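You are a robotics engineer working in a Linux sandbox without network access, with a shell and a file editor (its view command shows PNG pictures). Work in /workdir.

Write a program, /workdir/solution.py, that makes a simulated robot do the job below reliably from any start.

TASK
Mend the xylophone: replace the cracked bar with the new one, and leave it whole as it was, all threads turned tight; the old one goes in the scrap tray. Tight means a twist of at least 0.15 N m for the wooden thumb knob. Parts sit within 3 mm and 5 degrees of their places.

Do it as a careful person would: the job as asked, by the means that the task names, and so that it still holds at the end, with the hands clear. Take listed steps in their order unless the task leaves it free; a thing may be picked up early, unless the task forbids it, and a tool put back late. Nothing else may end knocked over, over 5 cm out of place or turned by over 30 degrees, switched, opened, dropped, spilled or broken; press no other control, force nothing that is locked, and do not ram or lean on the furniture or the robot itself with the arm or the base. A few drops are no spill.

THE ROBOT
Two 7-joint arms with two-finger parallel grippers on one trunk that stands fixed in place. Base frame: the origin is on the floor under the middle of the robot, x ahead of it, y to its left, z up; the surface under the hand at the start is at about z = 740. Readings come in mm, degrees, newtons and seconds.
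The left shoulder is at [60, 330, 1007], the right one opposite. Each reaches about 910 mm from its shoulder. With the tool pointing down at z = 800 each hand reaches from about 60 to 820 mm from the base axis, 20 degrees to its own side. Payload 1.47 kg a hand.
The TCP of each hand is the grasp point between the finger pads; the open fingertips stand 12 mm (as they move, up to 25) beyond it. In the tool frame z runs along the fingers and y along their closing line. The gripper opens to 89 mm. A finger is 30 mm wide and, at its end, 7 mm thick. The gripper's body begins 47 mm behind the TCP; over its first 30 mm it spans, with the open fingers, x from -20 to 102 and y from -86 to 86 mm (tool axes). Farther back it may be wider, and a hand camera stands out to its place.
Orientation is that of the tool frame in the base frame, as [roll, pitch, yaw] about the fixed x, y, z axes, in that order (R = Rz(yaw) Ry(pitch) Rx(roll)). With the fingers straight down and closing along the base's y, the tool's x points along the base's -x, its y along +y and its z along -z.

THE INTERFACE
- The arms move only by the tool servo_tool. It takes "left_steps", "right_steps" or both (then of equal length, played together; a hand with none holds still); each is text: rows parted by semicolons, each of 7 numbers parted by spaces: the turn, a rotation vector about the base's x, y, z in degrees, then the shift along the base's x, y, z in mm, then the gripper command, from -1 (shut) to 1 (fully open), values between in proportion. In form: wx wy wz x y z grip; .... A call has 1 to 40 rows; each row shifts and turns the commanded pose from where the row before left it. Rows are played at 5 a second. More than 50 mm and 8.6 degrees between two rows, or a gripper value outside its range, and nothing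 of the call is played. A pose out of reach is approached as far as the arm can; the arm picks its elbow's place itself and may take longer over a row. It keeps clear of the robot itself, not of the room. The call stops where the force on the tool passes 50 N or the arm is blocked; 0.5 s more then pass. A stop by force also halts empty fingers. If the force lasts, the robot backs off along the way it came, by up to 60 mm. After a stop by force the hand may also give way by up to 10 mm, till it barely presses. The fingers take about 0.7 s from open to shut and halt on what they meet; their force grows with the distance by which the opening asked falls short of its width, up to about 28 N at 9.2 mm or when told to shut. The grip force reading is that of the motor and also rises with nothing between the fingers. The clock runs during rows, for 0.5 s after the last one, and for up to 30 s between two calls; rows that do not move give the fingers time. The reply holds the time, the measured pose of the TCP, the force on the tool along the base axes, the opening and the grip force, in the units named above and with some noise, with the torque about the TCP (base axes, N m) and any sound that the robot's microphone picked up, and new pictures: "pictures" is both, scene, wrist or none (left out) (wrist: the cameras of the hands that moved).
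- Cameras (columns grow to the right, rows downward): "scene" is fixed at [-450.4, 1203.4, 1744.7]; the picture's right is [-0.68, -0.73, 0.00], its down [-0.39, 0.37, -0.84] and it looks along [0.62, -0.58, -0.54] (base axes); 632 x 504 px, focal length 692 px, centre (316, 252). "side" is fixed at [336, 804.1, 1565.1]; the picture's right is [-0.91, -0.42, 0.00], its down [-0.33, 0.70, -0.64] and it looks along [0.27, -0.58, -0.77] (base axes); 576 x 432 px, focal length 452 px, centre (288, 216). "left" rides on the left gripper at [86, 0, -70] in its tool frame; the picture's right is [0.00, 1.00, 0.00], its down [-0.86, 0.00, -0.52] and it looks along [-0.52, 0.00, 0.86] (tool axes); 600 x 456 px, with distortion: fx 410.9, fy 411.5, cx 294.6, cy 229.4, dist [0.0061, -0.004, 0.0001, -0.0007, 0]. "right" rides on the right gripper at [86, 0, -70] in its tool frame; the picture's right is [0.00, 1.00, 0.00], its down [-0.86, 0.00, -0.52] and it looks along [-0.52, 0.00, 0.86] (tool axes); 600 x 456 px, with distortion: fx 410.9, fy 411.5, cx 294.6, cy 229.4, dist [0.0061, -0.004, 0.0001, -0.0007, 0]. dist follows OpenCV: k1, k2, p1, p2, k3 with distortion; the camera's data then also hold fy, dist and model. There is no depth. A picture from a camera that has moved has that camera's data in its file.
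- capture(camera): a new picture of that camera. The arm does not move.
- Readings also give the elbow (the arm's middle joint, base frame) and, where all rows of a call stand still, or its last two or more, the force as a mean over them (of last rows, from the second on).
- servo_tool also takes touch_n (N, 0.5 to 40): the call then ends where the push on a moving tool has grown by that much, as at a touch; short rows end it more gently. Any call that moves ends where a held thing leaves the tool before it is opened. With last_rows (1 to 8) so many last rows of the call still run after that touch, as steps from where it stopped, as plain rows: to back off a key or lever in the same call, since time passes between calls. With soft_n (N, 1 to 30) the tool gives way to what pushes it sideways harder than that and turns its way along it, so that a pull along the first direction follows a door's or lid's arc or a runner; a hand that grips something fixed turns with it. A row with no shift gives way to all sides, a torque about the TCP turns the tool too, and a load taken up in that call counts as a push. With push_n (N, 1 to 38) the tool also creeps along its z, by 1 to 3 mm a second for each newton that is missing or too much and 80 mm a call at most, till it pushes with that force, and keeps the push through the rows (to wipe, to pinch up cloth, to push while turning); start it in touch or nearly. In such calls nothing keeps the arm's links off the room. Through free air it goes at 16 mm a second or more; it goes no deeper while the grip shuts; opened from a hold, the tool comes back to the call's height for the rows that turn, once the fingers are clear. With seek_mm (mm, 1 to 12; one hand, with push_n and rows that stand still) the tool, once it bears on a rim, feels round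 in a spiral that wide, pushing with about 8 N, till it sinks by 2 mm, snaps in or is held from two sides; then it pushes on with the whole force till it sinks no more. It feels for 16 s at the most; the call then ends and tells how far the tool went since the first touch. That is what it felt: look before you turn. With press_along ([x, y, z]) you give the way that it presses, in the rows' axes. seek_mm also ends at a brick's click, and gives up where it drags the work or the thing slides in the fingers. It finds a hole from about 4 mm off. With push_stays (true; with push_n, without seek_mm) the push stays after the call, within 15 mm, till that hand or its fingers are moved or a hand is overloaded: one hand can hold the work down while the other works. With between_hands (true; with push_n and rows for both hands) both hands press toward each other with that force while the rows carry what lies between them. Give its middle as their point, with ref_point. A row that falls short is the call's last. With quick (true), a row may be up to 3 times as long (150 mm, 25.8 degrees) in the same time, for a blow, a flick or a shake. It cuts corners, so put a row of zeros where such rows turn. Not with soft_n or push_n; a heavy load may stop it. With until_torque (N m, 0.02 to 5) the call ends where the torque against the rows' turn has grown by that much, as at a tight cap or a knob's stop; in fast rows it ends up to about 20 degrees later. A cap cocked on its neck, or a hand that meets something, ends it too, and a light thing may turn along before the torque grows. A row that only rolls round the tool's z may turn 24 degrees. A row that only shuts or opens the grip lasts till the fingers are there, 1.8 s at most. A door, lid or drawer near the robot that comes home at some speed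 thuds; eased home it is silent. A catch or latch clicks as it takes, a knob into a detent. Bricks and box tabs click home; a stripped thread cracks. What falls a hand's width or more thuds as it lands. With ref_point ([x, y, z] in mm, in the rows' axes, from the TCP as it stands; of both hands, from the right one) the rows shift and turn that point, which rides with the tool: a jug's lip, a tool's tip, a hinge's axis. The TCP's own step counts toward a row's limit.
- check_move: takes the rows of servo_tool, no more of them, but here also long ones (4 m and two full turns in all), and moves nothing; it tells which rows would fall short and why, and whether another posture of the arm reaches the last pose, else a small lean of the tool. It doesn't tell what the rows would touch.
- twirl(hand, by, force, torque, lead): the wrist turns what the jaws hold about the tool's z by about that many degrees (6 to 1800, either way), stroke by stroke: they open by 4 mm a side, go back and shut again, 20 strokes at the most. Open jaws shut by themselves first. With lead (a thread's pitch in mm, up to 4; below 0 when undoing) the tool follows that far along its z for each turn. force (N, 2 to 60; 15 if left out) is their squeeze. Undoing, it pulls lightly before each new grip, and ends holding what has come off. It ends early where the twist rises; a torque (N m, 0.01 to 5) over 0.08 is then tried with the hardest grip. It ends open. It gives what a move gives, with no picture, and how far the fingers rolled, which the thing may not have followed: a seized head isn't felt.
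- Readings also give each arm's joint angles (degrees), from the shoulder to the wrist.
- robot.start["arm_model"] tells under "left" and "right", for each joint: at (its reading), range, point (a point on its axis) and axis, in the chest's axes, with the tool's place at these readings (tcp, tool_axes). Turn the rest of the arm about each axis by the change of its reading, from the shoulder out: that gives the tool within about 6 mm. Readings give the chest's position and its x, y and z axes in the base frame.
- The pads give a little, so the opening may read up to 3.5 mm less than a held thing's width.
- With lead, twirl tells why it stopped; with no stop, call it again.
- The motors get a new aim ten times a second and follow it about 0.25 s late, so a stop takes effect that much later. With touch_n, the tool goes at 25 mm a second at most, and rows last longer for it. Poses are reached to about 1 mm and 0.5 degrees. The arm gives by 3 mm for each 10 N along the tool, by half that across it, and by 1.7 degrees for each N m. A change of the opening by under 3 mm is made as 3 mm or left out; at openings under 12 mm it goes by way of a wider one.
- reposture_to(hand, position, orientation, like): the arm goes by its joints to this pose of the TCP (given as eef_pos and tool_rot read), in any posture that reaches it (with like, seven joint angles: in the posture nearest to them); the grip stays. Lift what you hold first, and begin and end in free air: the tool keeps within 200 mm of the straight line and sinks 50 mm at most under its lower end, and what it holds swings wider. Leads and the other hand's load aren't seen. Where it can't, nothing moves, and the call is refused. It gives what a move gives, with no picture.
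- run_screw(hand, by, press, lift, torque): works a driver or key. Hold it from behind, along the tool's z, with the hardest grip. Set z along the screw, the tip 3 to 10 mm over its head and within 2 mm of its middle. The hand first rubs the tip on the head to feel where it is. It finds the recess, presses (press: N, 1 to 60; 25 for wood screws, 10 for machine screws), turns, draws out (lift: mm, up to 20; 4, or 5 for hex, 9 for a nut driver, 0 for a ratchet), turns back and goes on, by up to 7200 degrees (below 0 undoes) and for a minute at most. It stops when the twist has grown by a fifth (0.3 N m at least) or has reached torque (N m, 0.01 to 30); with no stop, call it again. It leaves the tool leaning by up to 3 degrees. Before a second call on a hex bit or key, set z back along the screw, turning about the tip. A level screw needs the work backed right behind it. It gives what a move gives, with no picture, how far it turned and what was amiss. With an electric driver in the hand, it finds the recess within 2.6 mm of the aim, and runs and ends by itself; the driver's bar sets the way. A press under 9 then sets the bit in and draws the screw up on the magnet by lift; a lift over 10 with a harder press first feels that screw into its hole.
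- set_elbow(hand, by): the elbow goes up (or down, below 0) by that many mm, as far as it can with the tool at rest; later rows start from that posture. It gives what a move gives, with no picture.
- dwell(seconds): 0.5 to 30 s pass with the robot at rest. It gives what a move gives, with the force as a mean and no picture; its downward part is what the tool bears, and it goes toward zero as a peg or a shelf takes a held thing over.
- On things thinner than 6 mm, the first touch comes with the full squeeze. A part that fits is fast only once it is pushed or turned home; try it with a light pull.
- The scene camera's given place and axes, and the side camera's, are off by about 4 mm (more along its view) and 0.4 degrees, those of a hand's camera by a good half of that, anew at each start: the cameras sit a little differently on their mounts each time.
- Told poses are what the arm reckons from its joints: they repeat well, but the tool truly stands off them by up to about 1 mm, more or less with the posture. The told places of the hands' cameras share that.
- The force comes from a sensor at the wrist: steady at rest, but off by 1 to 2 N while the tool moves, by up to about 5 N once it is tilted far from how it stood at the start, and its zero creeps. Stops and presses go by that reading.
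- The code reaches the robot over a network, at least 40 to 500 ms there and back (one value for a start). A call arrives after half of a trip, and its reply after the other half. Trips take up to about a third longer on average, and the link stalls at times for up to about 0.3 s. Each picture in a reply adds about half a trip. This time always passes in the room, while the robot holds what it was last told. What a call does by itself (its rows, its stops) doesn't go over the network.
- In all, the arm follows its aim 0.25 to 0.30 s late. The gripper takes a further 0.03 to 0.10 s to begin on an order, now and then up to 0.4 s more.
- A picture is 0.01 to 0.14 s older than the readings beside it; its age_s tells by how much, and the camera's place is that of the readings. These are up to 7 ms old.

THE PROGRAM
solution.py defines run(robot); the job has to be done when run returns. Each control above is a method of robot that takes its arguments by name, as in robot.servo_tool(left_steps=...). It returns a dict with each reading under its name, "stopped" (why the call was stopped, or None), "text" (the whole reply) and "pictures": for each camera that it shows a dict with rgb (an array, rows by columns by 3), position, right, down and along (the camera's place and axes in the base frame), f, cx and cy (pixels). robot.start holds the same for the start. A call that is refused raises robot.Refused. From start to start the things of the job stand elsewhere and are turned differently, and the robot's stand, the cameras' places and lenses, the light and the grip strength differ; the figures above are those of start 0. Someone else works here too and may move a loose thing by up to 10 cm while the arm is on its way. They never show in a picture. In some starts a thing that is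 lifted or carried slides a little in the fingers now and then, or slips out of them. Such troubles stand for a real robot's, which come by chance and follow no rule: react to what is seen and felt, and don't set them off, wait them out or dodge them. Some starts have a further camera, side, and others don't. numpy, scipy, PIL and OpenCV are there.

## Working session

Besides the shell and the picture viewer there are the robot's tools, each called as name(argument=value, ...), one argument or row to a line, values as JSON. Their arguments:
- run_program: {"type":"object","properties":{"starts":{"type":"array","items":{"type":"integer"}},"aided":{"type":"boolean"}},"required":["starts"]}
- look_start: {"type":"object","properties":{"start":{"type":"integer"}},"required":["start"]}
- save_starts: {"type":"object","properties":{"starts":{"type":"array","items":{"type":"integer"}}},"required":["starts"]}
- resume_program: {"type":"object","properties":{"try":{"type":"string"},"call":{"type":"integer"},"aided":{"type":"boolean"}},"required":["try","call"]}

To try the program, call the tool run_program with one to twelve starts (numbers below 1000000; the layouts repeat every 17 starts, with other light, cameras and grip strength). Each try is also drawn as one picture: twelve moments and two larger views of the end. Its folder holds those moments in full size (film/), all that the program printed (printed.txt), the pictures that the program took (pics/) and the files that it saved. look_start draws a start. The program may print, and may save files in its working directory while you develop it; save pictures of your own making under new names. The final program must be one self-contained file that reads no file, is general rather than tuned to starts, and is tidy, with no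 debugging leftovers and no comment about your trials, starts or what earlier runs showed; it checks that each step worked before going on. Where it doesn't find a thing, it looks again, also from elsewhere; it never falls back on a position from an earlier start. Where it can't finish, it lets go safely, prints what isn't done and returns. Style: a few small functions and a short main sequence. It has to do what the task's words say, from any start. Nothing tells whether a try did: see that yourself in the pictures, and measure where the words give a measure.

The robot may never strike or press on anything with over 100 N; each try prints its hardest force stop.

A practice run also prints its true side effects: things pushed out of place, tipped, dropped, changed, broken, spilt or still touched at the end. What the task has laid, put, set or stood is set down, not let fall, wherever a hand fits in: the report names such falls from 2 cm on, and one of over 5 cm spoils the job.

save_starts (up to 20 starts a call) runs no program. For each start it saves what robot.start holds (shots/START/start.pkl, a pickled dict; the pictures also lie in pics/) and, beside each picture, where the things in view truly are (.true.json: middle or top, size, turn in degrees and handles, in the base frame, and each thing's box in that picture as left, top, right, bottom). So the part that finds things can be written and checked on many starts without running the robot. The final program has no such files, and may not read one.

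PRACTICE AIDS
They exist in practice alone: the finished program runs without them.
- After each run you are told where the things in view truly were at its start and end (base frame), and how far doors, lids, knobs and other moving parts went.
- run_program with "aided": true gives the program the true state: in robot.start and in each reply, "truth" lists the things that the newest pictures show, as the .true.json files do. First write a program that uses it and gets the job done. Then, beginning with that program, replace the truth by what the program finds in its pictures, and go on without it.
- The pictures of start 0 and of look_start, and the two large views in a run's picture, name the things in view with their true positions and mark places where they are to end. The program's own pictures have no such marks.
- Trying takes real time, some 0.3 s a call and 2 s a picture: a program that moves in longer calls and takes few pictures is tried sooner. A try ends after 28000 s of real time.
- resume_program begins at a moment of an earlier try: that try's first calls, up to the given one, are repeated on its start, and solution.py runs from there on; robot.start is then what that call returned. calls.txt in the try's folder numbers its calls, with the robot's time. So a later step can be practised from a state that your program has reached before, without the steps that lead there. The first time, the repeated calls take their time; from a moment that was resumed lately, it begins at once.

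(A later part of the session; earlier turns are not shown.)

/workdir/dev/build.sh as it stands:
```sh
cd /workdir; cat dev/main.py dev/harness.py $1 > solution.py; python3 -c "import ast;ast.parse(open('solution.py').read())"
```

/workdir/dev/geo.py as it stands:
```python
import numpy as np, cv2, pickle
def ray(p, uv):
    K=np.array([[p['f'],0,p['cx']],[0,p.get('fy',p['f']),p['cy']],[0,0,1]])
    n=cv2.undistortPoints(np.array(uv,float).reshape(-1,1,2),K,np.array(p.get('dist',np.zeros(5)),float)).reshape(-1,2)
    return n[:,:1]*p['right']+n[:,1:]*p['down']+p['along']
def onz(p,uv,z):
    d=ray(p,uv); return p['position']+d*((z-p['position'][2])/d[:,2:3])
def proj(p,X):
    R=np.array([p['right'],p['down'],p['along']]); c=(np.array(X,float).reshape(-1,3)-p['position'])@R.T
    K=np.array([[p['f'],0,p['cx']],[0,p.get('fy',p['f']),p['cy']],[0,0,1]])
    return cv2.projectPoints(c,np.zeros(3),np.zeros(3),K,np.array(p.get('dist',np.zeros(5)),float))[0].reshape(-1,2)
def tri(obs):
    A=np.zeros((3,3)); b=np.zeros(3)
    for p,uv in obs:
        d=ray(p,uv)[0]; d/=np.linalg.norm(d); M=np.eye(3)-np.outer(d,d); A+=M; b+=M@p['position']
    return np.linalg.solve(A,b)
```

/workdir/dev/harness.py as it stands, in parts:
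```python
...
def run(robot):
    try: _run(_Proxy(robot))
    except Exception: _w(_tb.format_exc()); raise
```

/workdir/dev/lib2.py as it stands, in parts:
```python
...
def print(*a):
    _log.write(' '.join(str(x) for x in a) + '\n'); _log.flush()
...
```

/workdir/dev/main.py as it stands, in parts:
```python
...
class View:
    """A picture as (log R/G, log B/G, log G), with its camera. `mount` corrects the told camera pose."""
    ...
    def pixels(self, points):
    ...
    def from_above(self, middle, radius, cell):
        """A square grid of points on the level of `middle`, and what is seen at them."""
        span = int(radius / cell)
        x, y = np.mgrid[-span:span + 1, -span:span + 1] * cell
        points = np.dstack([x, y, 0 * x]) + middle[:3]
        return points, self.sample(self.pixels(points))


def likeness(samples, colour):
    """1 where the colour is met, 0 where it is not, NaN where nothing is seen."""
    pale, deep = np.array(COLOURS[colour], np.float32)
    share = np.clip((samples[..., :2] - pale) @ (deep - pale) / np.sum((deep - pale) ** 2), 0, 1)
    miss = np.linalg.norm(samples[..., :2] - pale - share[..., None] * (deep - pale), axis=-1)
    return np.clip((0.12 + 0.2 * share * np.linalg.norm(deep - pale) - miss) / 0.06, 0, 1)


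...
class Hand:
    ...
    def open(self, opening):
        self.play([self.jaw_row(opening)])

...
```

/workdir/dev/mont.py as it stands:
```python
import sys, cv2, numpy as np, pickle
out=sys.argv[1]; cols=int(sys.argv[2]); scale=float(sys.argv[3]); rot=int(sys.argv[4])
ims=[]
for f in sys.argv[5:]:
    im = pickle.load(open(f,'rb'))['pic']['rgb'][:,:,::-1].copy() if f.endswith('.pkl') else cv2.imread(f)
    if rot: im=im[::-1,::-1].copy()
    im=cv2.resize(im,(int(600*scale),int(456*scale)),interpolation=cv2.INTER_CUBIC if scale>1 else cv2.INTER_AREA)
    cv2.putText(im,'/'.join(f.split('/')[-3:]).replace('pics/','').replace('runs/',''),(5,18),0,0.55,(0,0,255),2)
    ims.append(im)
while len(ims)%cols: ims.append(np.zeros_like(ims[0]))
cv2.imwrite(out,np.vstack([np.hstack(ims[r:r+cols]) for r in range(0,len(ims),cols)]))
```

run_program(
  starts=[0,1,6,13],
  aided=true,
)

```text
start 0: the program crashed; ended at 11 s after 3 calls; force stops 0; side effects: none; picture: runs/013_start0/film.png
truly, at the start (base frame, mm): toy xylophone middle [641.0, 255.0, 765.0], turned -90.0 degrees; red bar middle [641.0, 363.0, 776.0], turned -90.0 degrees; orange bar middle [641.0, 309.0, 776.0], turned -90.0 degrees; yellow bar middle [641.0, 255.0, 776.0], turned -90.0 degrees; new bar middle [647.0, 558.0, 758.0], turned -98.0 degrees; blue bar middle [641.0, 147.0, 776.0], turned -90.0 degrees; wooden thumb knob middle [591.0, 363.0, 790.0], turned -90.0 degrees; wooden thumb knob middle [690.0, 363.0, 790.0], turned -90.0 degrees; wooden thumb knob middle [594.0, 309.0, 790.0], turned -90.0 degrees; wooden thumb knob middle [687.0, 309.0, 790.0], turned -90.0 degrees; wooden thumb knob middle [597.0, 255.0, 790.0], turned -90.0 degrees; wooden thumb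 knob middle [684.0, 255.0, 790.0], turned -90.0 degrees; wooden thumb knob middle [600.0, 201.0, 790.0], turned -90.0 degrees; wooden thumb knob middle [681.0, 201.0, 790.0], turned -90.0 degrees; wooden thumb knob middle [603.0, 147.0, 790.0], turned -90.0 degrees; wooden thumb knob middle [678.0, 147.0, 790.0], turned -90.0 degrees
truly, at the end (base frame, mm): toy xylophone middle [641.0, 255.0, 765.0], turned -90.0 degrees; red bar middle [641.0, 363.0, 776.0], turned -90.0 degrees; orange bar middle [641.0, 309.0, 776.0], turned -90.0 degrees; yellow bar middle [641.0, 255.0, 776.0], turned -90.0 degrees; new bar middle [647.0, 558.0, 758.0], turned -98.0 degrees; blue bar middle [641.0, 147.0, 776.0], turned -90.0 degrees; wooden thumb knob middle [591.0, 363.0, 790.0], turned -90.0 degrees; wooden thumb knob middle [690.0, 363.0, 790.0], turned -90.0 degrees; wooden thumb knob middle [594.0, 309.0, 790.0], turned -90.0 degrees; wooden thumb knob middle [687.0, 309.0, 790.0], turned -90.0 degrees; wooden thumb knob middle [597.0, 255.0, 790.0], turned -90.0 degrees; wooden thumb knob middle [684.0, 255.0, 790.0], turned -90.0 degrees; wooden thumb knob middle [600.0, 201.0, 790.0], turned -90.0 degrees; wooden thumb knob middle [681.0, 201.0, 790.0], turned -90.0 degrees; wooden thumb knob middle [603.0, 147.0, 790.0], turned -90.0 degrees; wooden thumb knob middle [678.0, 147.0, 790.0], turned -90.0 degrees
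Traceback (most recent call last):
  File "solution.py", line 795, in run
    try: _run(_Proxy(robot))
         ~~~~^^^^^^^^^^^^^^^
  File "solution.py", line 735, in run
    mend(robot, left, right)
    ~~~~^^^^^^^^^^^^^^^^^^^^
  File "solution.py", line 711, in mend
    calibrate(left, xylophone)
    ~~~~~~~~~^^^^^^^^^^^^^^^^^
  File "solution.py", line 764, in g
    try: r = f(*a, **k)
             ~^^^^^^^^^
  File "solution.py", line 409, in calibrate
    middle, views = find(hand, xylophone, 120), []
                    ~~~~^^^^^^^^^^^^^^^^^^^^^^
  File "solution.py", line 764, in g
    try: r = f(*a, **k)
             ~^^^^^^^^^
  File "solution.py", line 396, in find
    pose = thing.measure(hand.look(), near)
                         ~~~~~~~~~^^
  File "solution.py", line 289, in look
    return View(self.robot.capture(camera=self.side)["pictures"][self.side], self.mount)
                ~~~~~~~~~~~~~~~~~~^^^^^^^^^^^^^^^^^^
  File "solution.py", line 777, in call
    _w('#%d' % _n[0], r['time'], 'capture', k['camera'], T or '')
                      ~^^^^^^^^
KeyError: 'time'

start 1: the program crashed; ended at 10 s after 3 calls; force stops 0; side effects: none; picture: runs/013_start1/film.png
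truly, at the start (base frame, mm): toy xylophone middle [676.0, 78.0, 765.0], turned -90.0 degrees; red bar middle [676.0, 186.0, 776.0], turned -90.0 degrees; orange bar middle [676.0, 132.0, 776.0], turned -90.0 degrees; yellow bar middle [676.0, 78.0, 776.0], turned -90.0 degrees; new bar middle [668.0, 365.0, 758.0], turned -100.0 degrees; blue bar middle [676.0, -30.0, 776.0], turned -90.0 degrees; wooden thumb knob middle [626.0, 186.0, 790.0], turned -90.0 degrees; wooden thumb knob middle [726.0, 186.0, 790.0], turned -90.0 degrees; wooden thumb knob middle [629.0, 132.0, 790.0], turned -90.0 degrees; wooden thumb knob middle [723.0, 132.0, 790.0], turned -90.0 degrees; wooden thumb knob middle [632.0, 78.0, 790.0], turned -90.0 degrees; wooden thumb knob middle [719.0, 78.0, 790.0], turned -90.0 degrees; wooden thumb knob middle [636.0, 24.0, 790.0], turned -90.0 degrees; wooden thumb knob middle [716.0, 24.0, 790.0], turned -90.0 degrees; wooden thumb knob middle [639.0, -30.0, 790.0], turned -90.0 degrees; wooden thumb knob middle [713.0, -30.0, 790.0], turned -90.0 degrees
truly, at the end (base frame, mm): toy xylophone middle [676.0, 78.0, 765.0], turned -90.0 degrees; red bar middle [676.0, 186.0, 776.0], turned -90.0 degrees; orange bar middle [676.0, 132.0, 776.0], turned -90.0 degrees; yellow bar middle [676.0, 78.0, 776.0], turned -90.0 degrees; new bar middle [668.0, 365.0, 758.0], turned -100.0 degrees; blue bar middle [676.0, -30.0, 776.0], turned -90.0 degrees; wooden thumb knob middle [626.0, 186.0, 790.0], turned -90.0 degrees; wooden thumb knob middle [726.0, 186.0, 790.0], turned -90.0 degrees; wooden thumb knob middle [629.0, 132.0, 790.0], turned -90.0 degrees; wooden thumb knob middle [723.0, 132.0, 790.0], turned -90.0 degrees; wooden thumb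 knob middle [632.0, 78.0, 790.0], turned -90.0 degrees; wooden thumb knob middle [719.0, 78.0, 790.0], turned -90.0 degrees; wooden thumb knob middle [636.0, 24.0, 790.0], turned -90.0 degrees; wooden thumb knob middle [716.0, 24.0, 790.0], turned -90.0 degrees; wooden thumb knob middle [639.0, -30.0, 790.0], turned -90.0 degrees; wooden thumb knob middle [713.0, -30.0, 790.0], turned -90.0 degrees
Traceback (most recent call last):
  File "solution.py", line 795, in run
    try: _run(_Proxy(robot))
         ~~~~^^^^^^^^^^^^^^^
  File "solution.py", line 735, in run
    mend(robot, left, right)
    ~~~~^^^^^^^^^^^^^^^^^^^^
  File "solution.py", line 711, in mend
    calibrate(left, xylophone)
    ~~~~~~~~~^^^^^^^^^^^^^^^^^
  File "solution.py", line 764, in g
    try: r = f(*a, **k)
             ~^^^^^^^^^
  File "solution.py", line 409, in calibrate
    middle, views = find(hand, xylophone, 120), []
                    ~~~~^^^^^^^^^^^^^^^^^^^^^^
  File "solution.py", line 764, in g
    try: r = f(*a, **k)
             ~^^^^^^^^^
  File "solution.py", line 396, in find
    pose = thing.measure(hand.look(), near)
                         ~~~~~~~~~^^
  File "solution.py", line 289, in look
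    return View(self.robot.capture(camera=self.side)["pictures"][self.side], self.mount)
                ~~~~~~~~~~~~~~~~~~^^^^^^^^^^^^^^^^^^
  File "solution.py", line 777, in call
    _w('#%d' % _n[0], r['time'], 'capture', k['camera'], T or '')
                      ~^^^^^^^^
KeyError: 'time'

start 6: the program crashed; ended at 9 s after 3 calls; force stops 0; side effects: none; picture: runs/013_start6/film.png
truly, at the start (base frame, mm): toy xylophone middle [676.0, 148.0, 765.0], turned -90.0 degrees; red bar middle [676.0, 256.0, 776.0], turned -90.0 degrees; orange bar middle [676.0, 202.0, 776.0], turned -90.0 degrees; yellow bar middle [676.0, 148.0, 776.0], turned -90.0 degrees; new bar middle [672.0, 450.0, 758.0], turned -83.0 degrees; blue bar middle [676.0, 40.0, 776.0], turned -90.0 degrees; wooden thumb knob middle [626.0, 256.0, 790.0], turned -90.0 degrees; wooden thumb knob middle [726.0, 256.0, 790.0], turned -90.0 degrees; wooden thumb knob middle [629.0, 202.0, 790.0], turned -90.0 degrees; wooden thumb knob middle [723.0, 202.0, 790.0], turned -90.0 degrees; wooden thumb knob middle [632.0, 148.0, 790.0], turned -90.0 degrees; wooden thumb knob middle [719.0, 148.0, 790.0], turned -90.0 degrees; wooden thumb knob middle [636.0, 94.0, 790.0], turned -90.0 degrees; wooden thumb knob middle [716.0, 94.0, 790.0], turned -90.0 degrees; wooden thumb knob middle [639.0, 40.0, 790.0], turned -90.0 degrees; wooden thumb knob middle [713.0, 40.0, 790.0], turned -90.0 degrees
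truly, at the end (base frame, mm): toy xylophone middle [676.0, 148.0, 765.0], turned -90.0 degrees; red bar middle [676.0, 256.0, 776.0], turned -90.0 degrees; orange bar middle [676.0, 202.0, 776.0], turned -90.0 degrees; yellow bar middle [676.0, 148.0, 776.0], turned -90.0 degrees; new bar middle [672.0, 450.0, 758.0], turned -83.0 degrees; blue bar middle [676.0, 40.0, 776.0], turned -90.0 degrees; wooden thumb knob middle [626.0, 256.0, 790.0], turned -90.0 degrees; wooden thumb knob middle [726.0, 256.0, 790.0], turned -90.0 degrees; wooden thumb knob middle [629.0, 202.0, 790.0], turned -90.0 degrees; wooden thumb knob middle [723.0, 202.0, 790.0], turned -90.0 degrees; wooden thumb knob middle [632.0, 148.0, 790.0], turned -90.0 degrees; wooden thumb knob middle [719.0, 148.0, 790.0], turned -90.0 degrees; wooden thumb knob middle [636.0, 94.0, 790.0], turned -90.0 degrees; wooden thumb knob middle [716.0, 94.0, 790.0], turned -90.0 degrees; wooden thumb knob middle [639.0, 40.0, 790.0], turned -90.0 degrees; wooden thumb knob middle [713.0, 40.0, 790.0], turned -90.0 degrees
Traceback (most recent call last):
  File "solution.py", line 795, in run
    try: _run(_Proxy(robot))
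         ~~~~^^^^^^^^^^^^^^^
  File "solution.py", line 735, in run
    mend(robot, left, right)
    ~~~~^^^^^^^^^^^^^^^^^^^^
  File "solution.py", line 711, in mend
    calibrate(left, xylophone)
    ~~~~~~~~~^^^^^^^^^^^^^^^^^
  File "solution.py", line 764, in g
    try: r = f(*a, **k)
             ~^^^^^^^^^
  File "solution.py", line 409, in calibrate
    middle, views = find(hand, xylophone, 120), []
                    ~~~~^^^^^^^^^^^^^^^^^^^^^^
  File "solution.py", line 764, in g
    try: r = f(*a, **k)
             ~^^^^^^^^^
  File "solution.py", line 396, in find
    pose = thing.measure(hand.look(), near)
                         ~~~~~~~~~^^
  File "solution.py", line 289, in look
    return View(self.robot.capture(camera=self.side)["pictures"][self.side], self.mount)
                ~~~~~~~~~~~~~~~~~~^^^^^^^^^^^^^^^^^^
  File "solution.py", line 777, in call
    _w('#%d' % _n[0], r['time'], 'capture', k['camera'], T or '')
                      ~^^^^^^^^
KeyError: 'time'

start 13: the program crashed; ended at 10 s after 3 calls; force stops 0; side effects: none; picture: runs/013_start13/film.png
truly, at the start (base frame, mm): toy xylophone middle [711.0, 184.0, 765.0], turned -90.0 degrees; red bar middle [711.0, 292.0, 776.0], turned -90.0 degrees; orange bar middle [711.0, 238.0, 776.0], turned -90.0 degrees; yellow bar middle [711.0, 184.0, 776.0], turned -90.0 degrees; new bar middle [710.0, 469.0, 758.0], turned -100.0 degrees; blue bar middle [711.0, 76.0, 776.0], turned -90.0 degrees; wooden thumb knob middle [662.0, 292.0, 790.0], turned -90.0 degrees; wooden thumb knob middle [761.0, 292.0, 790.0], turned -90.0 degrees; wooden thumb knob middle [665.0, 238.0, 790.0], turned -90.0 degrees; wooden thumb knob middle [758.0, 238.0, 790.0], turned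 -90.0 degrees; wooden thumb knob middle [668.0, 184.0, 790.0], turned -90.0 degrees; wooden thumb knob middle [755.0, 184.0, 790.0], turned -90.0 degrees; wooden thumb knob middle [671.0, 130.0, 790.0], turned -90.0 degrees; wooden thumb knob middle [752.0, 130.0, 790.0], turned -90.0 degrees; wooden thumb knob middle [674.0, 76.0, 790.0], turned -90.0 degrees; wooden thumb knob middle [749.0, 76.0, 790.0], turned -90.0 degrees
truly, at the end (base frame, mm): toy xylophone middle [711.0, 184.0, 765.0], turned -90.0 degrees; red bar middle [711.0, 292.0, 776.0], turned -90.0 degrees; orange bar middle [711.0, 238.0, 776.0], turned -90.0 degrees; yellow bar middle [711.0, 184.0, 776.0], turned -90.0 degrees; new bar middle [710.0, 469.0, 758.0], turned -100.0 degrees; blue bar middle [711.0, 76.0, 776.0], turned -90.0 degrees; wooden thumb knob middle [662.0, 292.0, 790.0], turned -90.0 degrees; wooden thumb knob middle [761.0, 292.0, 790.0], turned -90.0 degrees; wooden thumb knob middle [665.0, 238.0, 790.0], turned -90.0 degrees; wooden thumb knob middle [758.0, 238.0, 790.0], turned -90.0 degrees; wooden thumb knob middle [668.0, 184.0, 790.0], turned -90.0 degrees; wooden thumb knob middle [755.0, 184.0, 790.0], turned -90.0 degrees; wooden thumb knob middle [671.0, 130.0, 790.0], turned -90.0 degrees; wooden thumb knob middle [752.0, 130.0, 790.0], turned -90.0 degrees; wooden thumb knob middle [674.0, 76.0, 790.0], turned -90.0 degrees; wooden thumb knob middle [749.0, 76.0, 790.0], turned -90.0 degrees
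Traceback (most recent call last):
  File "solution.py", line 795, in run
    try: _run(_Proxy(robot))
         ~~~~^^^^^^^^^^^^^^^
  File "solution.py", line 735, in run
    mend(robot, left, right)
    ~~~~^^^^^^^^^^^^^^^^^^^^
  File "solution.py", line 711, in mend
    calibrate(left, xylophone)
    ~~~~~~~~~^^^^^^^^^^^^^^^^^
  File "solution.py", line 764, in g
    try: r = f(*a, **k)
             ~^^^^^^^^^
  File "solution.py", line 409, in calibrate
    middle, views = find(hand, xylophone, 120), []
                    ~~~~^^^^^^^^^^^^^^^^^^^^^^
  File "solution.py", line 764, in g
    try: r = f(*a, **k)
             ~^^^^^^^^^
  File "solution.py", line 396, in find
    pose = thing.measure(hand.look(), near)
                         ~~~~~~~~~^^
  File "solution.py", line 289, in look
    return View(self.robot.capture(camera=self.side)["pictures"][self.side], self.mount)
                ~~~~~~~~~~~~~~~~~~^^^^^^^^^^^^^^^^^^
  File "solution.py", line 777, in call
    _w('#%d' % _n[0], r['time'], 'capture', k['camera'], T or '')
                      ~^^^^^^^^
KeyError: 'time'
```

```bash
cd /workdir; sed -i "s/_w('#%d' % _n\[0\], r\['time'\], 'capture'/_w('#%d' % _n[0], 'capture'/; s/except Exception: _w(_tb.format_exc()); raise/except Exception as e: _w(_tb.format_exc()); print('CRASH', repr(e))/" dev/harness.py; sh dev/build.sh
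```

```text
(no output)
```

run_program(
  starts=[6],
  aided=true,
)

```text
start 6: the program ran to its end; ended at 347 s after 168 calls; force stops 0; side effects: none; picture: runs/014_start6/film.png
truly, at the start (base frame, mm): toy xylophone middle [676.0, 148.0, 765.0], turned -90.0 degrees; red bar middle [676.0, 256.0, 776.0], turned -90.0 degrees; orange bar middle [676.0, 202.0, 776.0], turned -90.0 degrees; yellow bar middle [676.0, 148.0, 776.0], turned -90.0 degrees; new bar middle [672.0, 450.0, 758.0], turned -83.0 degrees; blue bar middle [676.0, 40.0, 776.0], turned -90.0 degrees; wooden thumb knob middle [626.0, 256.0, 790.0], turned -90.0 degrees; wooden thumb knob middle [726.0, 256.0, 790.0], turned -90.0 degrees; wooden thumb knob middle [629.0, 202.0, 790.0], turned -90.0 degrees; wooden thumb knob middle [723.0, 202.0, 790.0], turned -90.0 degrees; wooden thumb knob middle [632.0, 148.0, 790.0], turned -90.0 degrees; wooden thumb knob middle [719.0, 148.0, 790.0], turned -90.0 degrees; wooden thumb knob middle [636.0, 94.0, 790.0], turned -90.0 degrees; wooden thumb knob middle [716.0, 94.0, 790.0], turned -90.0 degrees; wooden thumb knob middle [639.0, 40.0, 790.0], turned -90.0 degrees; wooden thumb knob middle [713.0, 40.0, 790.0], turned -90.0 degrees
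truly, at the end (base frame, mm): toy xylophone middle [677.0, 149.0, 765.0], turned -90.0 degrees; red bar middle [676.0, 257.0, 776.0], turned -90.0 degrees; orange bar middle [676.0, 203.0, 776.0], turned -90.0 degrees; yellow bar middle [677.0, 149.0, 776.0], turned -90.0 degrees; new bar middle [672.0, 450.0, 758.0], turned -83.0 degrees; blue bar middle [677.0, 41.0, 776.0], turned -90.0 degrees; wooden thumb knob middle [626.0, 257.0, 790.0], turned -90.0 degrees; wooden thumb knob middle [726.0, 257.0, 790.0], turned -90.0 degrees; wooden thumb knob middle [630.0, 203.0, 790.0], turned -90.0 degrees; wooden thumb knob middle [723.0, 203.0, 790.0], turned -90.0 degrees; wooden thumb knob middle [633.0, 149.0, 790.0], turned -90.0 degrees; wooden thumb knob middle [720.0, 149.0, 790.0], turned -90.0 degrees; wooden thumb knob middle [547.0, 62.0, 748.0], turned 48.0 degrees; wooden thumb knob middle [547.0, 126.0, 748.0], turned 49.0 degrees; wooden thumb knob middle [640.0, 41.0, 790.0], turned -90.0 degrees; wooden thumb knob middle [714.0, 41.0, 790.0], turned -90.0 degrees
Not finished: the scrap tray was not found.
```

```bash
cd /workdir; sed -n '1,75p' runs/014_start6/log.txt | cut -c1-200; echo ...; grep -n "scrap_bar" runs/014_start6/log.txt
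```

```text
< match (pic0, (red, orange, yellow, blue)) = ([686.6 91.1 776. 0. 0. 0. ], 0.56)
< match (pic0, (red, orange, yellow, blue)) = ([668.4 91.1 776. 0. 0. 0. ], 0.39)
< match (pic0, (red, orange, yellow, blue)) = ([659.3 100.2 776. 0. 0. 0. ], 0.59)
< match (pic0, (red, orange, yellow, blue)) = ([668.4 109.3 776. 0. 0. 0. ], 0.55)
#1 3.5 servo r 9 d -92.5 -283.4 -63.4 0.0 | p 349.3 -419.8 999.8 r 179.9 0.0 179.9 J7 -164.8 F -0.2 0.3 -0.4 T -0.01 op 88.8 
> calibrate (left, xylophone) 
 > find (left, xylophone, 120) 
  #2 9.3 servo l 26 d 255.1 -125.6 -190.1 180.0 | p 659.2 100.9 896.2 r -179.9 0.2 0.2 J7 3.7 F 0.0 0.1 0.0 T 0.01 op 88.8 
  #3 capture left [('toy xy', [676, 148, 765], -90, 0), ('new ba', [672, 450, 758], -83, 0)]
  < match (pic3, (red, orange, yellow, blue)) = ([672.9 96.8 776. 0. 0. 0. ], 0.36)
  < fit ((pic3), (red, orange, yellow, blue)) = ([677.2 96.6 775.8 -0. -0. 0.2], [0. 0. 0. 0. 0. 0.], 69.68)
 < find  = [677.2 96.6 775.8 -0. -0. 0.2]
 #4 12.8 servo l 11 d 18.0 -4.3 -10.4 70.0 | p 677.1 97.3 885.8 r 180.0 -0.3 70.0 J7 70.4 F 0.1 0.0 0.0 T 0.01 op 88.8 
 #5 capture left [('toy xy', [676, 148, 765], -90, 0), ('new ba', [672, 450, 758], -83, 0)]
 #6 17.6 servo l 20 d 0.1 -0.7 0.0 -139.8 | p 677.3 97.3 885.9 r -179.9 0.0 -69.9 J7 -62.3 F 0.0 0.1 0.1 T 0.0 op 88.8 
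 #7 capture left [('toy xy', [676, 148, 765], -90, 0), ('new ba', [672, 450, 758], -83, 0)]
 #8 20.5 servo l 11 d -0.1 -0.7 -0.1 70.1 | p 676.8 95.7 886.1 r 180.0 0.0 0.3 J7 4.3 F -0.2 0.2 -0.1 T 0.0 op 88.8 
 #9 capture left [('toy xy', [676, 148, 765], -90, 0), ('new ba', [672, 450, 758], -83, 0)]
 < fit ((pic5, pic7, pic9), (red, orange, yellow, blue)) = ([676.4 95.2 775.8 -0. -0. 0.1], [-1.1 -0.4 0.8 -0. -0. -0. ], 74.00)
< calibrate  = None
< match (pic0, (green)) = ([675.4 438.8 760. 0. 0. 6. ], 0.84)
< match (pic0, (green)) = ([448.1 156.7 760. 0. 0. 24. ], 0.00)
< match (pic0, (green)) = ([612.7 438.8 760. 0. 0. 6. ], 0.23)
< match (pic0, (green)) = ([667.5 454.5 760. 0. 0. 6. ], 0.90)
> find (left, new bar) 
 #10 23.9 servo l 10 d -9.3 358.8 -26.1 5.7 | p 667.7 455.6 860.3 r 179.9 0.3 5.8 J7 -27.0 F -0.2 0.4 -0.1 T 0.0 op 88.8 
 #11 capture left [('toy xy', [676, 148, 765], -90, 0), ('new ba', [672, 450, 758], -83, 0)]
 < match (pic11, (green)) = ([669.7 450.2 760. 0. 0. 6. ], 0.96)
 < fit ((pic11), (green)) = ([671.7 450.2 756.5 0. 0.4 7. ], [-1.1 -0.4 0.8 -0. -0. -0. ], 71.84)
< find  = [671.7 450.2 756.5 0. 0.4 7. ]
< match (pic0, (grey)) = ([ 625.7 -185. 752. 0. 0. -90. ], 0.61)
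< match (pic0, (grey)) = ([ 642.5 -159.8 752. 0. 0. -12. ], 0.67)
< match (pic0, (grey)) = ([373.4 412.1 752. 0. 0. -84. ], 0.36)
< match (pic0, (grey)) = ([ 289.3 -521.4 752. 0. 0. -72. ], 0.40)
> draw_near (left, xylophone) 
 > find (left, xylophone) 
  #12 26.0 servo l 4 d 0.0 0.0 15.5 0.0 | p 668.4 455.1 875.6 r 179.9 0.2 5.8 J7 -26.3 F 0.0 0.1 0.0 T 0.0 op 88.8 
  #13 28.8 servo l 11 d 8.0 -359.9 0.2 -5.7 | p 675.5 94.7 875.3 r -179.9 -0.1 0.2 J7 4.0 F -0.2 0.1 -0.1 T 0.0 op 88.8 
  #14 capture left [('toy xy', [676, 148, 765], -90, 0), ('new ba', [672, 450, 758], -83, 0)]
  < match (pic14, (red, orange, yellow, blue)) = ([673. 91.8 776. 0. 0. 0. ], 0.36)
  < fit ((pic14), (red, orange, yellow, blue)) = ([676.6 95.3 776. -0. -0. 0.1], [-1.1 -0.4 0.8 -0. -0. -0. ], 84.08)
 < find  = [676.6 95.3 776. -0. -0. 0.1]
< draw_near  = [0. 0. 0. 0. 0. 0.]
> take_off_knob (left, xylophone, -40.30, knob) 
 > free_spot (left, [546.7 62.7 776. ]) 
  #15 30.9 servo l 4 d 0.0 0.0 4.7 0.0 | p 675.8 94.9 880.2 r -180.0 -0.1 0.2 J7 4.2 F -0.2 0.2 -0.2 T 0.0 op 88.8 
  #16 31.7 servo l 1 d 0.0 0.0 0.0 0.0 | p 675.9 94.9 880.1 r -180.0 -0.1 0.2 J7 4.2 F 0.0 0.2 -0.2 T 0.0 op 88.8 
  #17 33.3 servo l 5 d -129.2 -32.2 59.9 -0.2 | p 546.9 62.5 939.9 r -180.0 -0.1 0.2 J7 11.8 F -0.1 0.2 -0.3 T 0.01 op 88.8 
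  #18 capture left [('toy xy', [676, 148, 765], -90, 0), ('new ba', [672, 450, 758], -83, 0)]
 < free_spot  = [546.7 62.7 740. ]
 > unscrew (left, xylophone, -40.30) 
  > find (left, xylophone) 
   #19 35.1 servo l 5 d 129.7 32.8 -63.9 -0.1 | p 676.0 95.9 875.8 r -180.0 0.1 0.2 J7 4.2 F -0.1 0.4 0.0 T 0.0 op 88.8 
   #20 capture left [('toy xy', [676, 148, 765], -90, 0), ('new ba', [672, 450, 758], -83, 0)]
   < match (pic20, (red, orange, yellow, blue)) = ([673.2 91.9 776. 0. 0. 0. ], 0.37)
   < fit ((pic20), (red, orange, yellow, blue)) = ([676.6 94.9 776. -0. -0. 0.1], [-1.1 -0.4 0.8 -0. -0. -0. ], 83.41)
  < find  = [676.6 94.9 776. -0. -0. 0.1]
  #21 37.0 servo l 1 d 0.0 0.0 0.0 0.0 | p 676.2 96.1 876.2 r -180.0 0.0 0.2 J7 3.5 F -0.2 0.1 0.0 T 0.0 op 35.6 
  #22 41.9 servo l 21 d -39.9 -1.3 -45.2 -148.2 | p 636.0 93.7 829.7 r 179.9 0.2 -148.2 J7 -135.1 F -0.2 0.1 0.1 T 0.0 op 35.6 
  #23 42.9 servo l 2 d 0.3 1.1 1.3 0.2 | p 636.7 95.0 831.8 r 179.9 0.2 -148.1 J7 -135.1 F -0.2 0.1 0.1 T 0.01 op 35.6 
  #24 43.9 servo l 2 d -0.4 -0.2 -0.8 0.1 | p 636.6 94.9 830.5 r 179.8 -0.3 -148.1 J7 -135.3 F -0.1 0.0 -0.1 T 0.01 op 35.6 
  #25 46.2 servo l 8 d 0.0 0.0 -21.5 0.0 | p 636.4 94.7 808.6 r 179.8 -0.3 -148.1 J7 -135.6 F 0.0 -0.1 0.1 T 0.0 op 35.6 
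  #26 47.6 servo l 4 d 0.0 0.0 0.0 0.0 | p 636.6 94.6 809.1 r 179.8 -0.3 -148.1 J7 -135.6 F -0.1 -0.1 0.0 T 0.0 op 35.6 
  #27 52.0 servo l 18 d 0.0 0.0 3.3 288.0 | p 635.7 95.0 811.2 r -179.5 -0.2 140.2 J7 132.7 F -0.7 -0.6 -4.7 T 0.01 op 24.8 
  #28 56.7 servo l 15 d 0.0 0.0 0.0 -288.2 | p 636.6 94.4 813.0 r 180.0 -0.3 -148.3 J7 -136.4 F 0.0 0.1 0.0 T 0.01 op 34.5 
  #29 57.7 servo l 2 d -0.3 0.4 -3.2 0.3 | p 636.3 95.6 809.7 r 180.0 -0.2 -147.7 J7 -136.0 F -0.1 0.1 0.1 T 0.0 op 34.5 
  #30 59.1 servo l 4 d 0.0 0.0 0.0 0.0 | p 636.4 95.5 809.9 r 180.0 -0.2 -147.7 J7 -136.0 F -0.2 0.1 0.0 T 0.0 op 34.5 
  #31 63.8 servo l 18 d 0.0 0.0 3.3 288.0 | p 635.6 94.6 811.7 r -179.8 -0.1 140.0 J7 132.5 F -1.0 -1.2 -4.6 T 0.02 op 23.9 
  #32 68.4 servo l 15 d 0.0 0.0 0.0 -288.0 | p 635.7 95.4 813.7 r -179.9 0.2 -148.0 J7 -136.2 F -0.3 0.2 0.1 T 0.0 op 35.2 
  #33 69.5 servo l 2 d 0.6 -0.6 -3.1 0.0 | p 636.6 94.6 810.5 r -180.0 -0.3 -147.9 J7 -136.3 F -0.2 0.1 0.0 T 0.0 op 35.2 
  #34 70.9 servo l 4 d 0.0 0.0 0.0 0.0 | p 636.5 94.7 810.5 r -180.0 -0.3 -147.9 J7 -136.3 F -0.2 0.1 0.0 T 0.0 op 35.2 
  #35 75.3 servo l 18 d 0.0 0.0 3.3 288.0 | p 636.4 94.6 812.5 r -179.8 -0.4 140.2 J7 133.0 F 0.0 0.4 -5.2 T 0.0 op 24.8 
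  #36 80.2 servo l 15 d 0.0 0.0 0.0 -288.2 | p 637.0 94.2 813.9 r 179.9 0.1 -148.1 J7 -135.9 F 0.0 0.1 -0.1 T 0.0 op 35.2 
  #37 81.2 servo l 2 d -0.7 0.6 -2.5 0.1 | p 636.3 95.4 811.4 r -179.7 -0.1 -147.9 J7 -136.2 F 0.1 0.3 0.0 T 0.01 op 35.2 
  #38 82.7 servo l 4 d 0.0 0.0 0.0 0.0 | p 636.2 95.3 811.3 r -179.7 -0.1 -147.9 J7 -136.2 F 0.1 0.2 -0.1 T 0.01 op 35.2 
...
181:> scrap_bar ((left, right), xylophone, scrap tray, cracked bar) 
```

```bash
cd /workdir; sed -n '88,108p;181,232p' runs/014_start6/log.txt | sed 's/\[(.toy.*//' | cut -c1-170; tail -8 runs/014_start6/log.txt | cut -c1-170;  ls runs/014_start6/pics | grep png | tr '\n' ' '
```

```text
  #51 122.2 servo l 18 d 0.0 0.0 3.3 288.0 | p 637.0 94.8 815.9 r -179.8 -0.2 140.2 J7 133.4 F 0.4 1.1 -4.8 T 0.02 op 24.4 
  #52 126.8 servo l 15 d 0.0 0.0 0.0 -288.2 | p 636.5 94.7 817.3 r 179.8 -0.1 -148.1 J7 -134.6 F -0.2 0.4 0.1 T 0.0 op 35.2 
  #53 127.9 servo l 2 d -0.2 0.1 -2.7 0.1 | p 635.9 95.3 814.3 r -179.7 -0.2 -148.0 J7 -134.9 F -0.1 0.2 0.0 T 0.01 op 35.2 
  #54 129.3 servo l 4 d 0.0 0.0 0.0 0.0 | p 636.0 95.2 814.6 r -179.7 -0.2 -148.0 J7 -134.9 F -0.1 0.2 0.1 T 0.01 op 35.2 
  #55 133.7 servo l 18 d 0.0 0.0 3.3 288.0 | p 636.2 95.2 818.2 r 180.0 -0.1 139.8 J7 133.0 F -0.2 0.3 0.0 T 0.01 op 24.8 
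 < unscrew  = True
 > set_knob_down (left, [546.7 62.7 740. ]) 
  #56 135.2 servo l 4 d 0.0 0.0 14.8 0.0 | p 636.2 94.5 832.8 r 180.0 -0.1 139.8 J7 133.6 F -0.2 0.3 -0.1 T 0.01 op 24.8 
  #57 136.8 servo l 5 d -89.5 -31.8 0.0 0.0 | p 546.3 63.5 833.1 r -179.9 -0.1 139.8 J7 135.0 F 0.0 0.2 0.0 T 0.0 op 24.8 
  #58 138.2 servo l 4 d 0.4 -0.8 -52.1 0.0 | p 546.9 62.0 780.7 r -179.9 -0.1 139.8 J7 133.4 F -0.1 0.4 -0.1 T 0.0 op 24.8 
  #59 140.8 servo l 8 d 0.0 0.0 -15.7 0.0 | p 547.4 62.3 766.9 r 180.0 -0.1 139.8 J7 133.0 F -0.3 0.4 0.6 T 0.01 op 24.8 STOP stopped in row 8 (left hand): the force on t
  #60 141.9 servo l 1 d 0.0 0.0 0.0 0.0 | p 547.4 62.3 766.8 r 180.0 -0.1 139.8 J7 133.0 F -0.1 0.4 0.1 T 0.0 op 40.0 
  #61 144.1 servo l 8 d 0.0 0.0 113.2 0.0 | p 547.1 62.2 880.0 r -180.0 0.1 139.8 J7 137.5 F -0.1 0.3 0.1 T 0.01 op 40.0 
 < set_knob_down  = None
 > find (left, knob) 
  #62 148.7 servo l 20 d -0.4 0.5 -32.0 -139.8 | p 546.8 62.2 847.3 r -179.7 0.1 0.1 J7 8.9 F -0.1 0.2 0.1 T 0.01 op 40.0 
  #63 capture left 
  < match (pic63, (wood)) = ([548.7 62.7 748. 0. 0. 0. ], 0.98)
  < fit ((pic63), (wood)) = ([547.8 62.7 748. 0. 0. -0. ], [-1.1 -0.4 0.8 -0. -0. -0. ], 17.18)
 < find  = [547.8 62.7 748. 0. 0. -0. ]
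< take_off_knob  = [547.8 62.7 748. 0. 0. -0. ]
> scrap_bar ((left, right), xylophone, scrap tray, cracked bar) 
 < least_lean (left, ([677.6 95.7 776.1 -0. -0. 0.4], [ 628.1 -131.2 750. 0. -0. -12. ])) = 8
 < least_lean (right, ([677.6 95.7 776.1 -0. -0. 0.4], [ 642.5 -159.8 750. 0. -0. -12. ])) = 12
 #116 272.6 servo r 2 d 0.8 -0.1 0.2 0.0 | p 350.5 -418.8 999.8 r 180.0 0.0 180.0 J7 -164.7 F -0.7 0.4 -0.9 T -0.02 op 88.8 
 > find (left, scrap tray, 200, 20) 
  #117 275.0 servo l 8 d -38.9 -251.6 76.6 -11.7 | p 637.0 -156.0 952.4 r 179.9 -20.0 -11.7 J7 23.6 F -0.5 0.6 -0.5 T -0.03 op 40.0 
  #118 capture left 
  < match (pic118, (grey)) = ([ 677.7 -184.2 752. 0. 0. 78. ], 0.54)
  < fit ((pic118), (grey)) = ([ 674.4 -194.2 751.9 0. 0. 80.2], [-1.1 -0.4 0.8 -0. -0. -0. ], 69.43)
  #119 278.7 servo l 14 d -95.0 74.8 -0.5 91.9 | p 542.1 -80.0 952.4 r -179.8 -20.0 80.0 J7 111.8 F -0.6 0.3 -0.3 T -0.03 op 40.0 
  #120 capture left 
  < match (pic120, (grey)) = ([ 614.8 -175.2 752. 0. 0. 78. ], 0.51)
  < fit ((pic120), (grey)) = ([ 614.7 -185.2 752. 0. -0. 80.4], [-1.1 -0.4 0.8 -0. -0. -0. ], 59.60)
  #121 280.0 servo l 2 d -19.7 -19.4 -0.4 0.3 | p 522.8 -99.6 951.4 r 180.0 -20.0 80.4 J7 114.7 F -0.6 0.2 -0.3 T -0.03 op 40.0 
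  #122 capture left 
  < match (pic122, (grey)) = ([ 647.2 -163.5 752. 0. 0. -12. ], 0.60)
  < fit ((pic122), (grey)) = ([ 649.5 -160.5 754.2 -0. -0. -9.7], [-1.1 -0.4 0.8 -0. -0. -0. ], 70.93)
  #123 capture side 
  < match (pic123, (grey)) = ([ 608.9 -159.8 752. 0. 0. -90. ], 0.58)
  #124 286.0 servo l 24 d 86.1 -60.2 0.6 -170.4 | p 607.6 -159.0 951.8 r -179.9 -20.3 -90.1 J7 -60.5 F -0.1 0.0 0.4 T 0.02 op 40.0 
  #125 capture left 
  < match (pic125, (grey)) = ([ 692.9 -140.8 752. 0. 0. 78. ], 0.53)
  < fit ((pic125), (grey)) = ([ 684.5 -136.5 751.9 -0. -0. 80.2], [-1.1 -0.4 0.8 -0. -0. -0. ], 70.57)
  #126 291.7 servo l 24 d -36.0 106.9 0.1 170.3 | p 571.0 -54.2 951.9 r 179.8 -19.8 80.2 J7 108.8 F -0.5 0.4 -0.1 T -0.03 op 40.0 
  #127 capture left 
  < match (pic127, (grey)) = ([ 690. -169. 752. 0. 0. 78.], 0.47)
  < fit ((pic127), (grey)) = ([ 680.8 -167.5 751.9 0. 0. 80.2], [-1.1 -0.4 0.8 -0. -0. -0. ], 0.00)
  #128 capture scene 
  < match (pic128, (grey)) = ([ 625.7 -185. 752. 0. 0. -90. ], 0.61)
  #129 297.7 servo l 24 d 32.5 -110.6 0.1 -170.1 | p 603.3 -164.4 951.7 r -179.8 -19.9 -90.0 J7 -59.4 F 0.0 -0.3 0.5 T 0.01 op 40.0 
  #130 capture left 
  < match (pic130, (grey)) = ([ 690.7 -141.7 752. 0. 0. 78. ], 0.52)
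  < fit ((pic130), (grey)) = ([ 684.2 -136.3 752.2 -0. -0. 80.3], [-1.1 -0.4 0.8 -0. -0. -0. ], 70.57)
  #131 303.4 servo l 24 d -32.0 112.5 0.5 170.2 | p 570.5 -51.7 951.5 r 179.9 -20.5 80.2 J7 108.8 F -0.6 0.3 -0.2 T -0.03 op 40.0 
  #132 capture left 
  < match (pic132, (grey)) = ([ 621.9 -139. 752. 0. 0. 78. ], 0.45)
  < fit ((pic132), (grey)) = ([ 624.2 -127.8 751.9 -0. -0. 80.2], [-1.1 -0.4 0.8 -0. -0. -0. ], 33.50)
  #133 304.8 servo l 2 d -16.1 -19.3 0.4 0.1 | p 555.0 -70.8 952.6 r -180.0 -19.6 80.2 J7 110.8 F -0.5 0.1 -0.2 T -0.02 op 40.0 
  #134 capture left 
  < match (pic134, (grey)) = ([ 616.1 -165.7 752. 0. 0. 78. ], 0.47)
  < fit ((pic134), (grey)) = ([ 617.3 -165.9 751.9 0. -0. 80.3], [-1.1 -0.4 0.8 -0. -0. -0. ], 0.00)
  #135 308.1 servo l 12 d -66.8 -185.6 -0.6 -80.2 | p 487.0 -256.8 951.5 r 179.7 -20.1 0.1 J7 51.1 F -0.8 0.6 -0.2 T -0.03 op 40.0 
  #136 capture left 
  < match (pic136, (grey)) = ([ 606.7 -205.1 752. 0. 0. 78. ], 0.18)
  #137 309.9 servo l 4 d 89.9 61.6 0.5 0.0 | p 577.4 -194.9 951.7 r -179.6 -20.0 0.0 J7 41.4 F -0.7 0.6 -0.3 T -0.03 op 40.0 
  #138 capture left 
  < match (pic138, (grey)) = ([ 636.6 -178. 752. 0. 0. -12. ], 0.39)
  #139 311.4 servo l 3 d -57.4 54.9 0.3 -0.1 | p 519.6 -140.3 952.3 r 179.9 -20.2 0.2 J7 41.6 F -0.7 0.6 -0.5 T -0.03 op 40.0 
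  #140 capture left 
  < match (pic140, (grey)) = ([ 620.3 -131.9 752. 0. 0. 78. ], 0.55)
  < fit ((pic140), (grey)) = ([ 623.9 -126.4 752. 0. 0. 80.2], [-1.1 -0.4 0.8 -0. -0. -0. ], 67.50)
  #141 315.0 servo l 12 d 34.3 70.5 -0.3 80.1 | p 554.5 -69.7 952.0 r 179.9 -19.9 80.0 J7 110.1 F -0.3 0.5 -0.3 T -0.02 op 40.0 
  #164 capture left [('toy xy', [677, 149, 765], -90, 0), ('new ba', [672, 450, 758], -83, 0), ('wooden', [547, 62, 748], 48, 0), ('wooden', [547, 126, 748], 49, 0)]
  < match (pic164, (grey)) = ([577. 524.4 752. 0. 0. -42. ], 0.06)
  #165 344.4 servo l 7 d -160.4 160.0 -0.5 0.0 | p 519.2 660.4 951.6 r 180.0 -20.0 0.0 J7 -26.9 F -0.6 0.6 -0.5 T -0.03 op 40.0 
  #166 capture left [('toy xy', [677, 149, 765], -90, 0), ('new ba', [672, 450, 758], -83, 0), ('wooden', [547, 62, 748], 48, 0), ('wooden', [547, 126, 748], 49, 0)]
  < match (pic166, (grey)) = ([587.8 768.4 752. 0. 0. 78. ], 0.21)
  #167 346.6 servo l 6 d 160.8 -0.4 0.4 0.0 | p 680.6 660.3 952.0 r -179.9 -20.0 0.0 J7 -13.9 F -0.7 0.7 -0.4 T -0.04 op 40.0 
  #168 capture left [('toy xy', [677, 149, 765], -90, 0), ('new ba', [672, 450, 758], -83, 0), ('wooden', [547, 62, 748], 48, 0), ('wooden', [547, 126, 748], 49, 0)]
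  < match (pic168, (grey)) = ([750.5 768.4 752. 0. 0. 78. ], 0.19)
000_left.png 000_right.png 000_scene.png 000_side.png 004_left.png 006_left.png 009_left.png 011_left.png 014_left.png 017_left.png 022_left.png 025_left.png 085_left.png 089_left.png 091_left.png 144_left.png 147_left.png 150_left.png 152_left.png 154_left.png 155_side.png 158_left.png 160_left.png 161_scene.png 163_left.png 165_left.png 167_left.png 170_left.png 172_left.png 174_left.png 176_left.png 178_left.png 180_left.png 182_left.png 185_left.png 187_left.png 189_left.png 191_left.png 193_left.png 195_left.png 197_left.png 199_left.png 202_left.png 204_left.png 
```

```bash
cd /workdir; P=runs/014_start6/pics; python3 dev/mont.py dev/a.jpg 3 0.85 0 $P/{150,152,154,158}_left.png $P/155_side.png $P/022_left.png; cat $P/150_left.json | head -c 600
```

```text
{"position": [692.7, -166.4, 1047.9], "right": [-0.2021, -0.9793, 0.0015], "down": [-0.9608, 0.1986, 0.1938], "along": [-0.1901, 0.0377, -0.981], "f": 410.9, "cx": 294.6, "cy": 229.4, "fy": 411.5, "dist": [0.0061, -0.004, 0.0001, -0.0007, 0], "model": "radial", "age_s": 0.035}
```

View /workdir/dev/a.jpg

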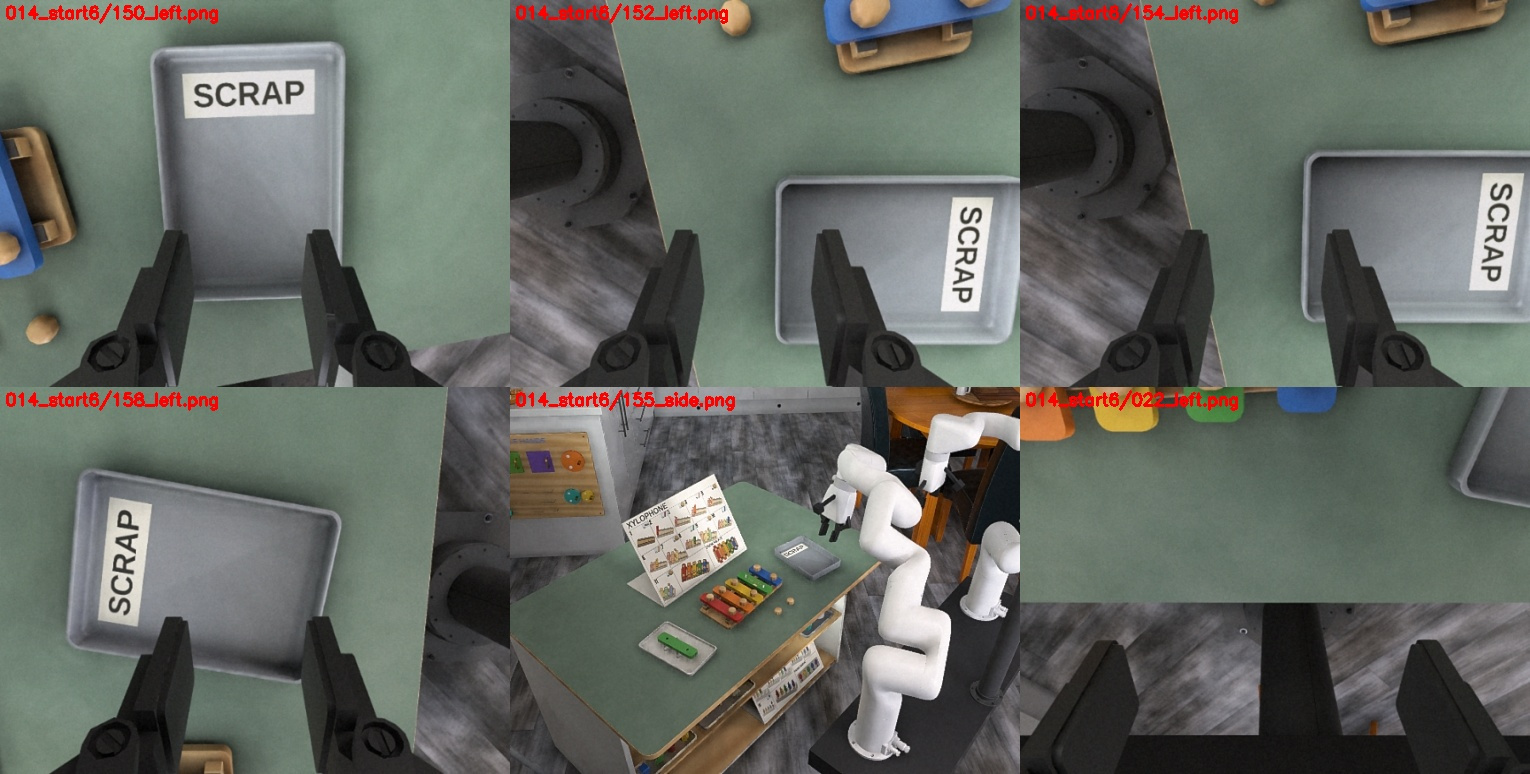

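```bash
cd /workdir; cat > dev/ld.py <<'E'
import json,cv2,numpy as np,glob
def pic(path):
    p=json.load(open(path.replace('.png','.json'))); p['rgb']=cv2.imread(path)[:,:,::-1].copy(); return p
def nth(run,k):
    """picture of the k-th capture (0-based) after the start"""
    return pic([f for f in sorted(glob.glob(run+'/pics/*.png')) if not f.split('/')[-1].startswith('000')][k])
def bycall(run,n):
    caps=[int(l.split()[0][1:]) for l in open(run+'/log.txt') if ' capture ' in l]
    return [f for f in sorted(glob.glob(run+'/pics/*.png')) if not f.split('/')[-1].startswith('000')][caps.index(n)]
E
cat > dev/t7.py <<'E'
import sys,pickle; sys.path.insert(0,'dev')
from main import *
from ld import *
from kin import truth
ims=[]
for z in (765,):
  for f in ('150','158','152'):
    v=View(pic(f'runs/014_start6/pics/{f}_left.png')); pts,seen=v.from_above(np.array([650,-160,z]),200,1.0)
    g=np.nan_to_num(likeness(seen,'grey')); 
    im=cv2.remap(pic(f'runs/014_start6/pics/{f}_left.png')['rgb'][:,:,::-1],v.pixels(pts).astype(np.float32),None,1)
    for a in range(0,400,50): cv2.line(im,(a,0),(a,400),(0,0,255)); cv2.line(im,(0,a),(400,a),(0,0,255))
    ims.append(np.vstack([im,cv2.cvtColor((g*255).astype(np.uint8),cv2.COLOR_GRAY2BGR)]))
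cv2.imwrite('dev/a.jpg',np.hstack(ims))
from geo import *
P=[pic(f'runs/014_start6/pics/{f}_left.png') for f in ('150','158','152')]
for k in ('p',):
    for i,p in enumerate(P): 
        for kk in ('position','right','down','along'): p[kk]=np.array(p[kk])
    print(tri([(P[0],(181,52)),(P[2],(593,208))]),tri([(P[0],(404,48)),(P[1],(92,95))]),tri([(P[1],(402,146)),(P[2],(315,405))]))
E
python3 dev/t7.py; head -30 runs/014_start6/calls.txt | tr '\n' ';'
```

```text
[ 771.15682725 -104.22065315  737.03132965] [ 740.5098545  -249.22990738  766.21202625] [ 534.64814165 -217.84130681  761.8028625 ]
1 3.5 s servo_tool;2 9.3 s servo_tool;3 9.4 s capture;4 12.8 s servo_tool;5 12.9 s capture;6 17.6 s servo_tool;7 17.7 s capture;8 20.5 s servo_tool;9 20.6 s capture;10 23.9 s servo_tool;11 24.0 s capture;12 26.0 s servo_tool;13 28.8 s servo_tool;14 28.9 s capture;15 30.9 s servo_tool;16 31.7 s servo_tool;17 33.3 s servo_tool;18 33.4 s capture;19 35.1 s servo_tool;20 35.2 s capture;21 37.0 s servo_tool;22 41.9 s servo_tool;23 42.9 s servo_tool;24 43.9 s servo_tool;25 46.2 s servo_tool;26 47.6 s servo_tool;27 52.0 s servo_tool;28 56.7 s servo_tool;29 57.7 s servo_tool;30 59.1 s servo_tool;
```

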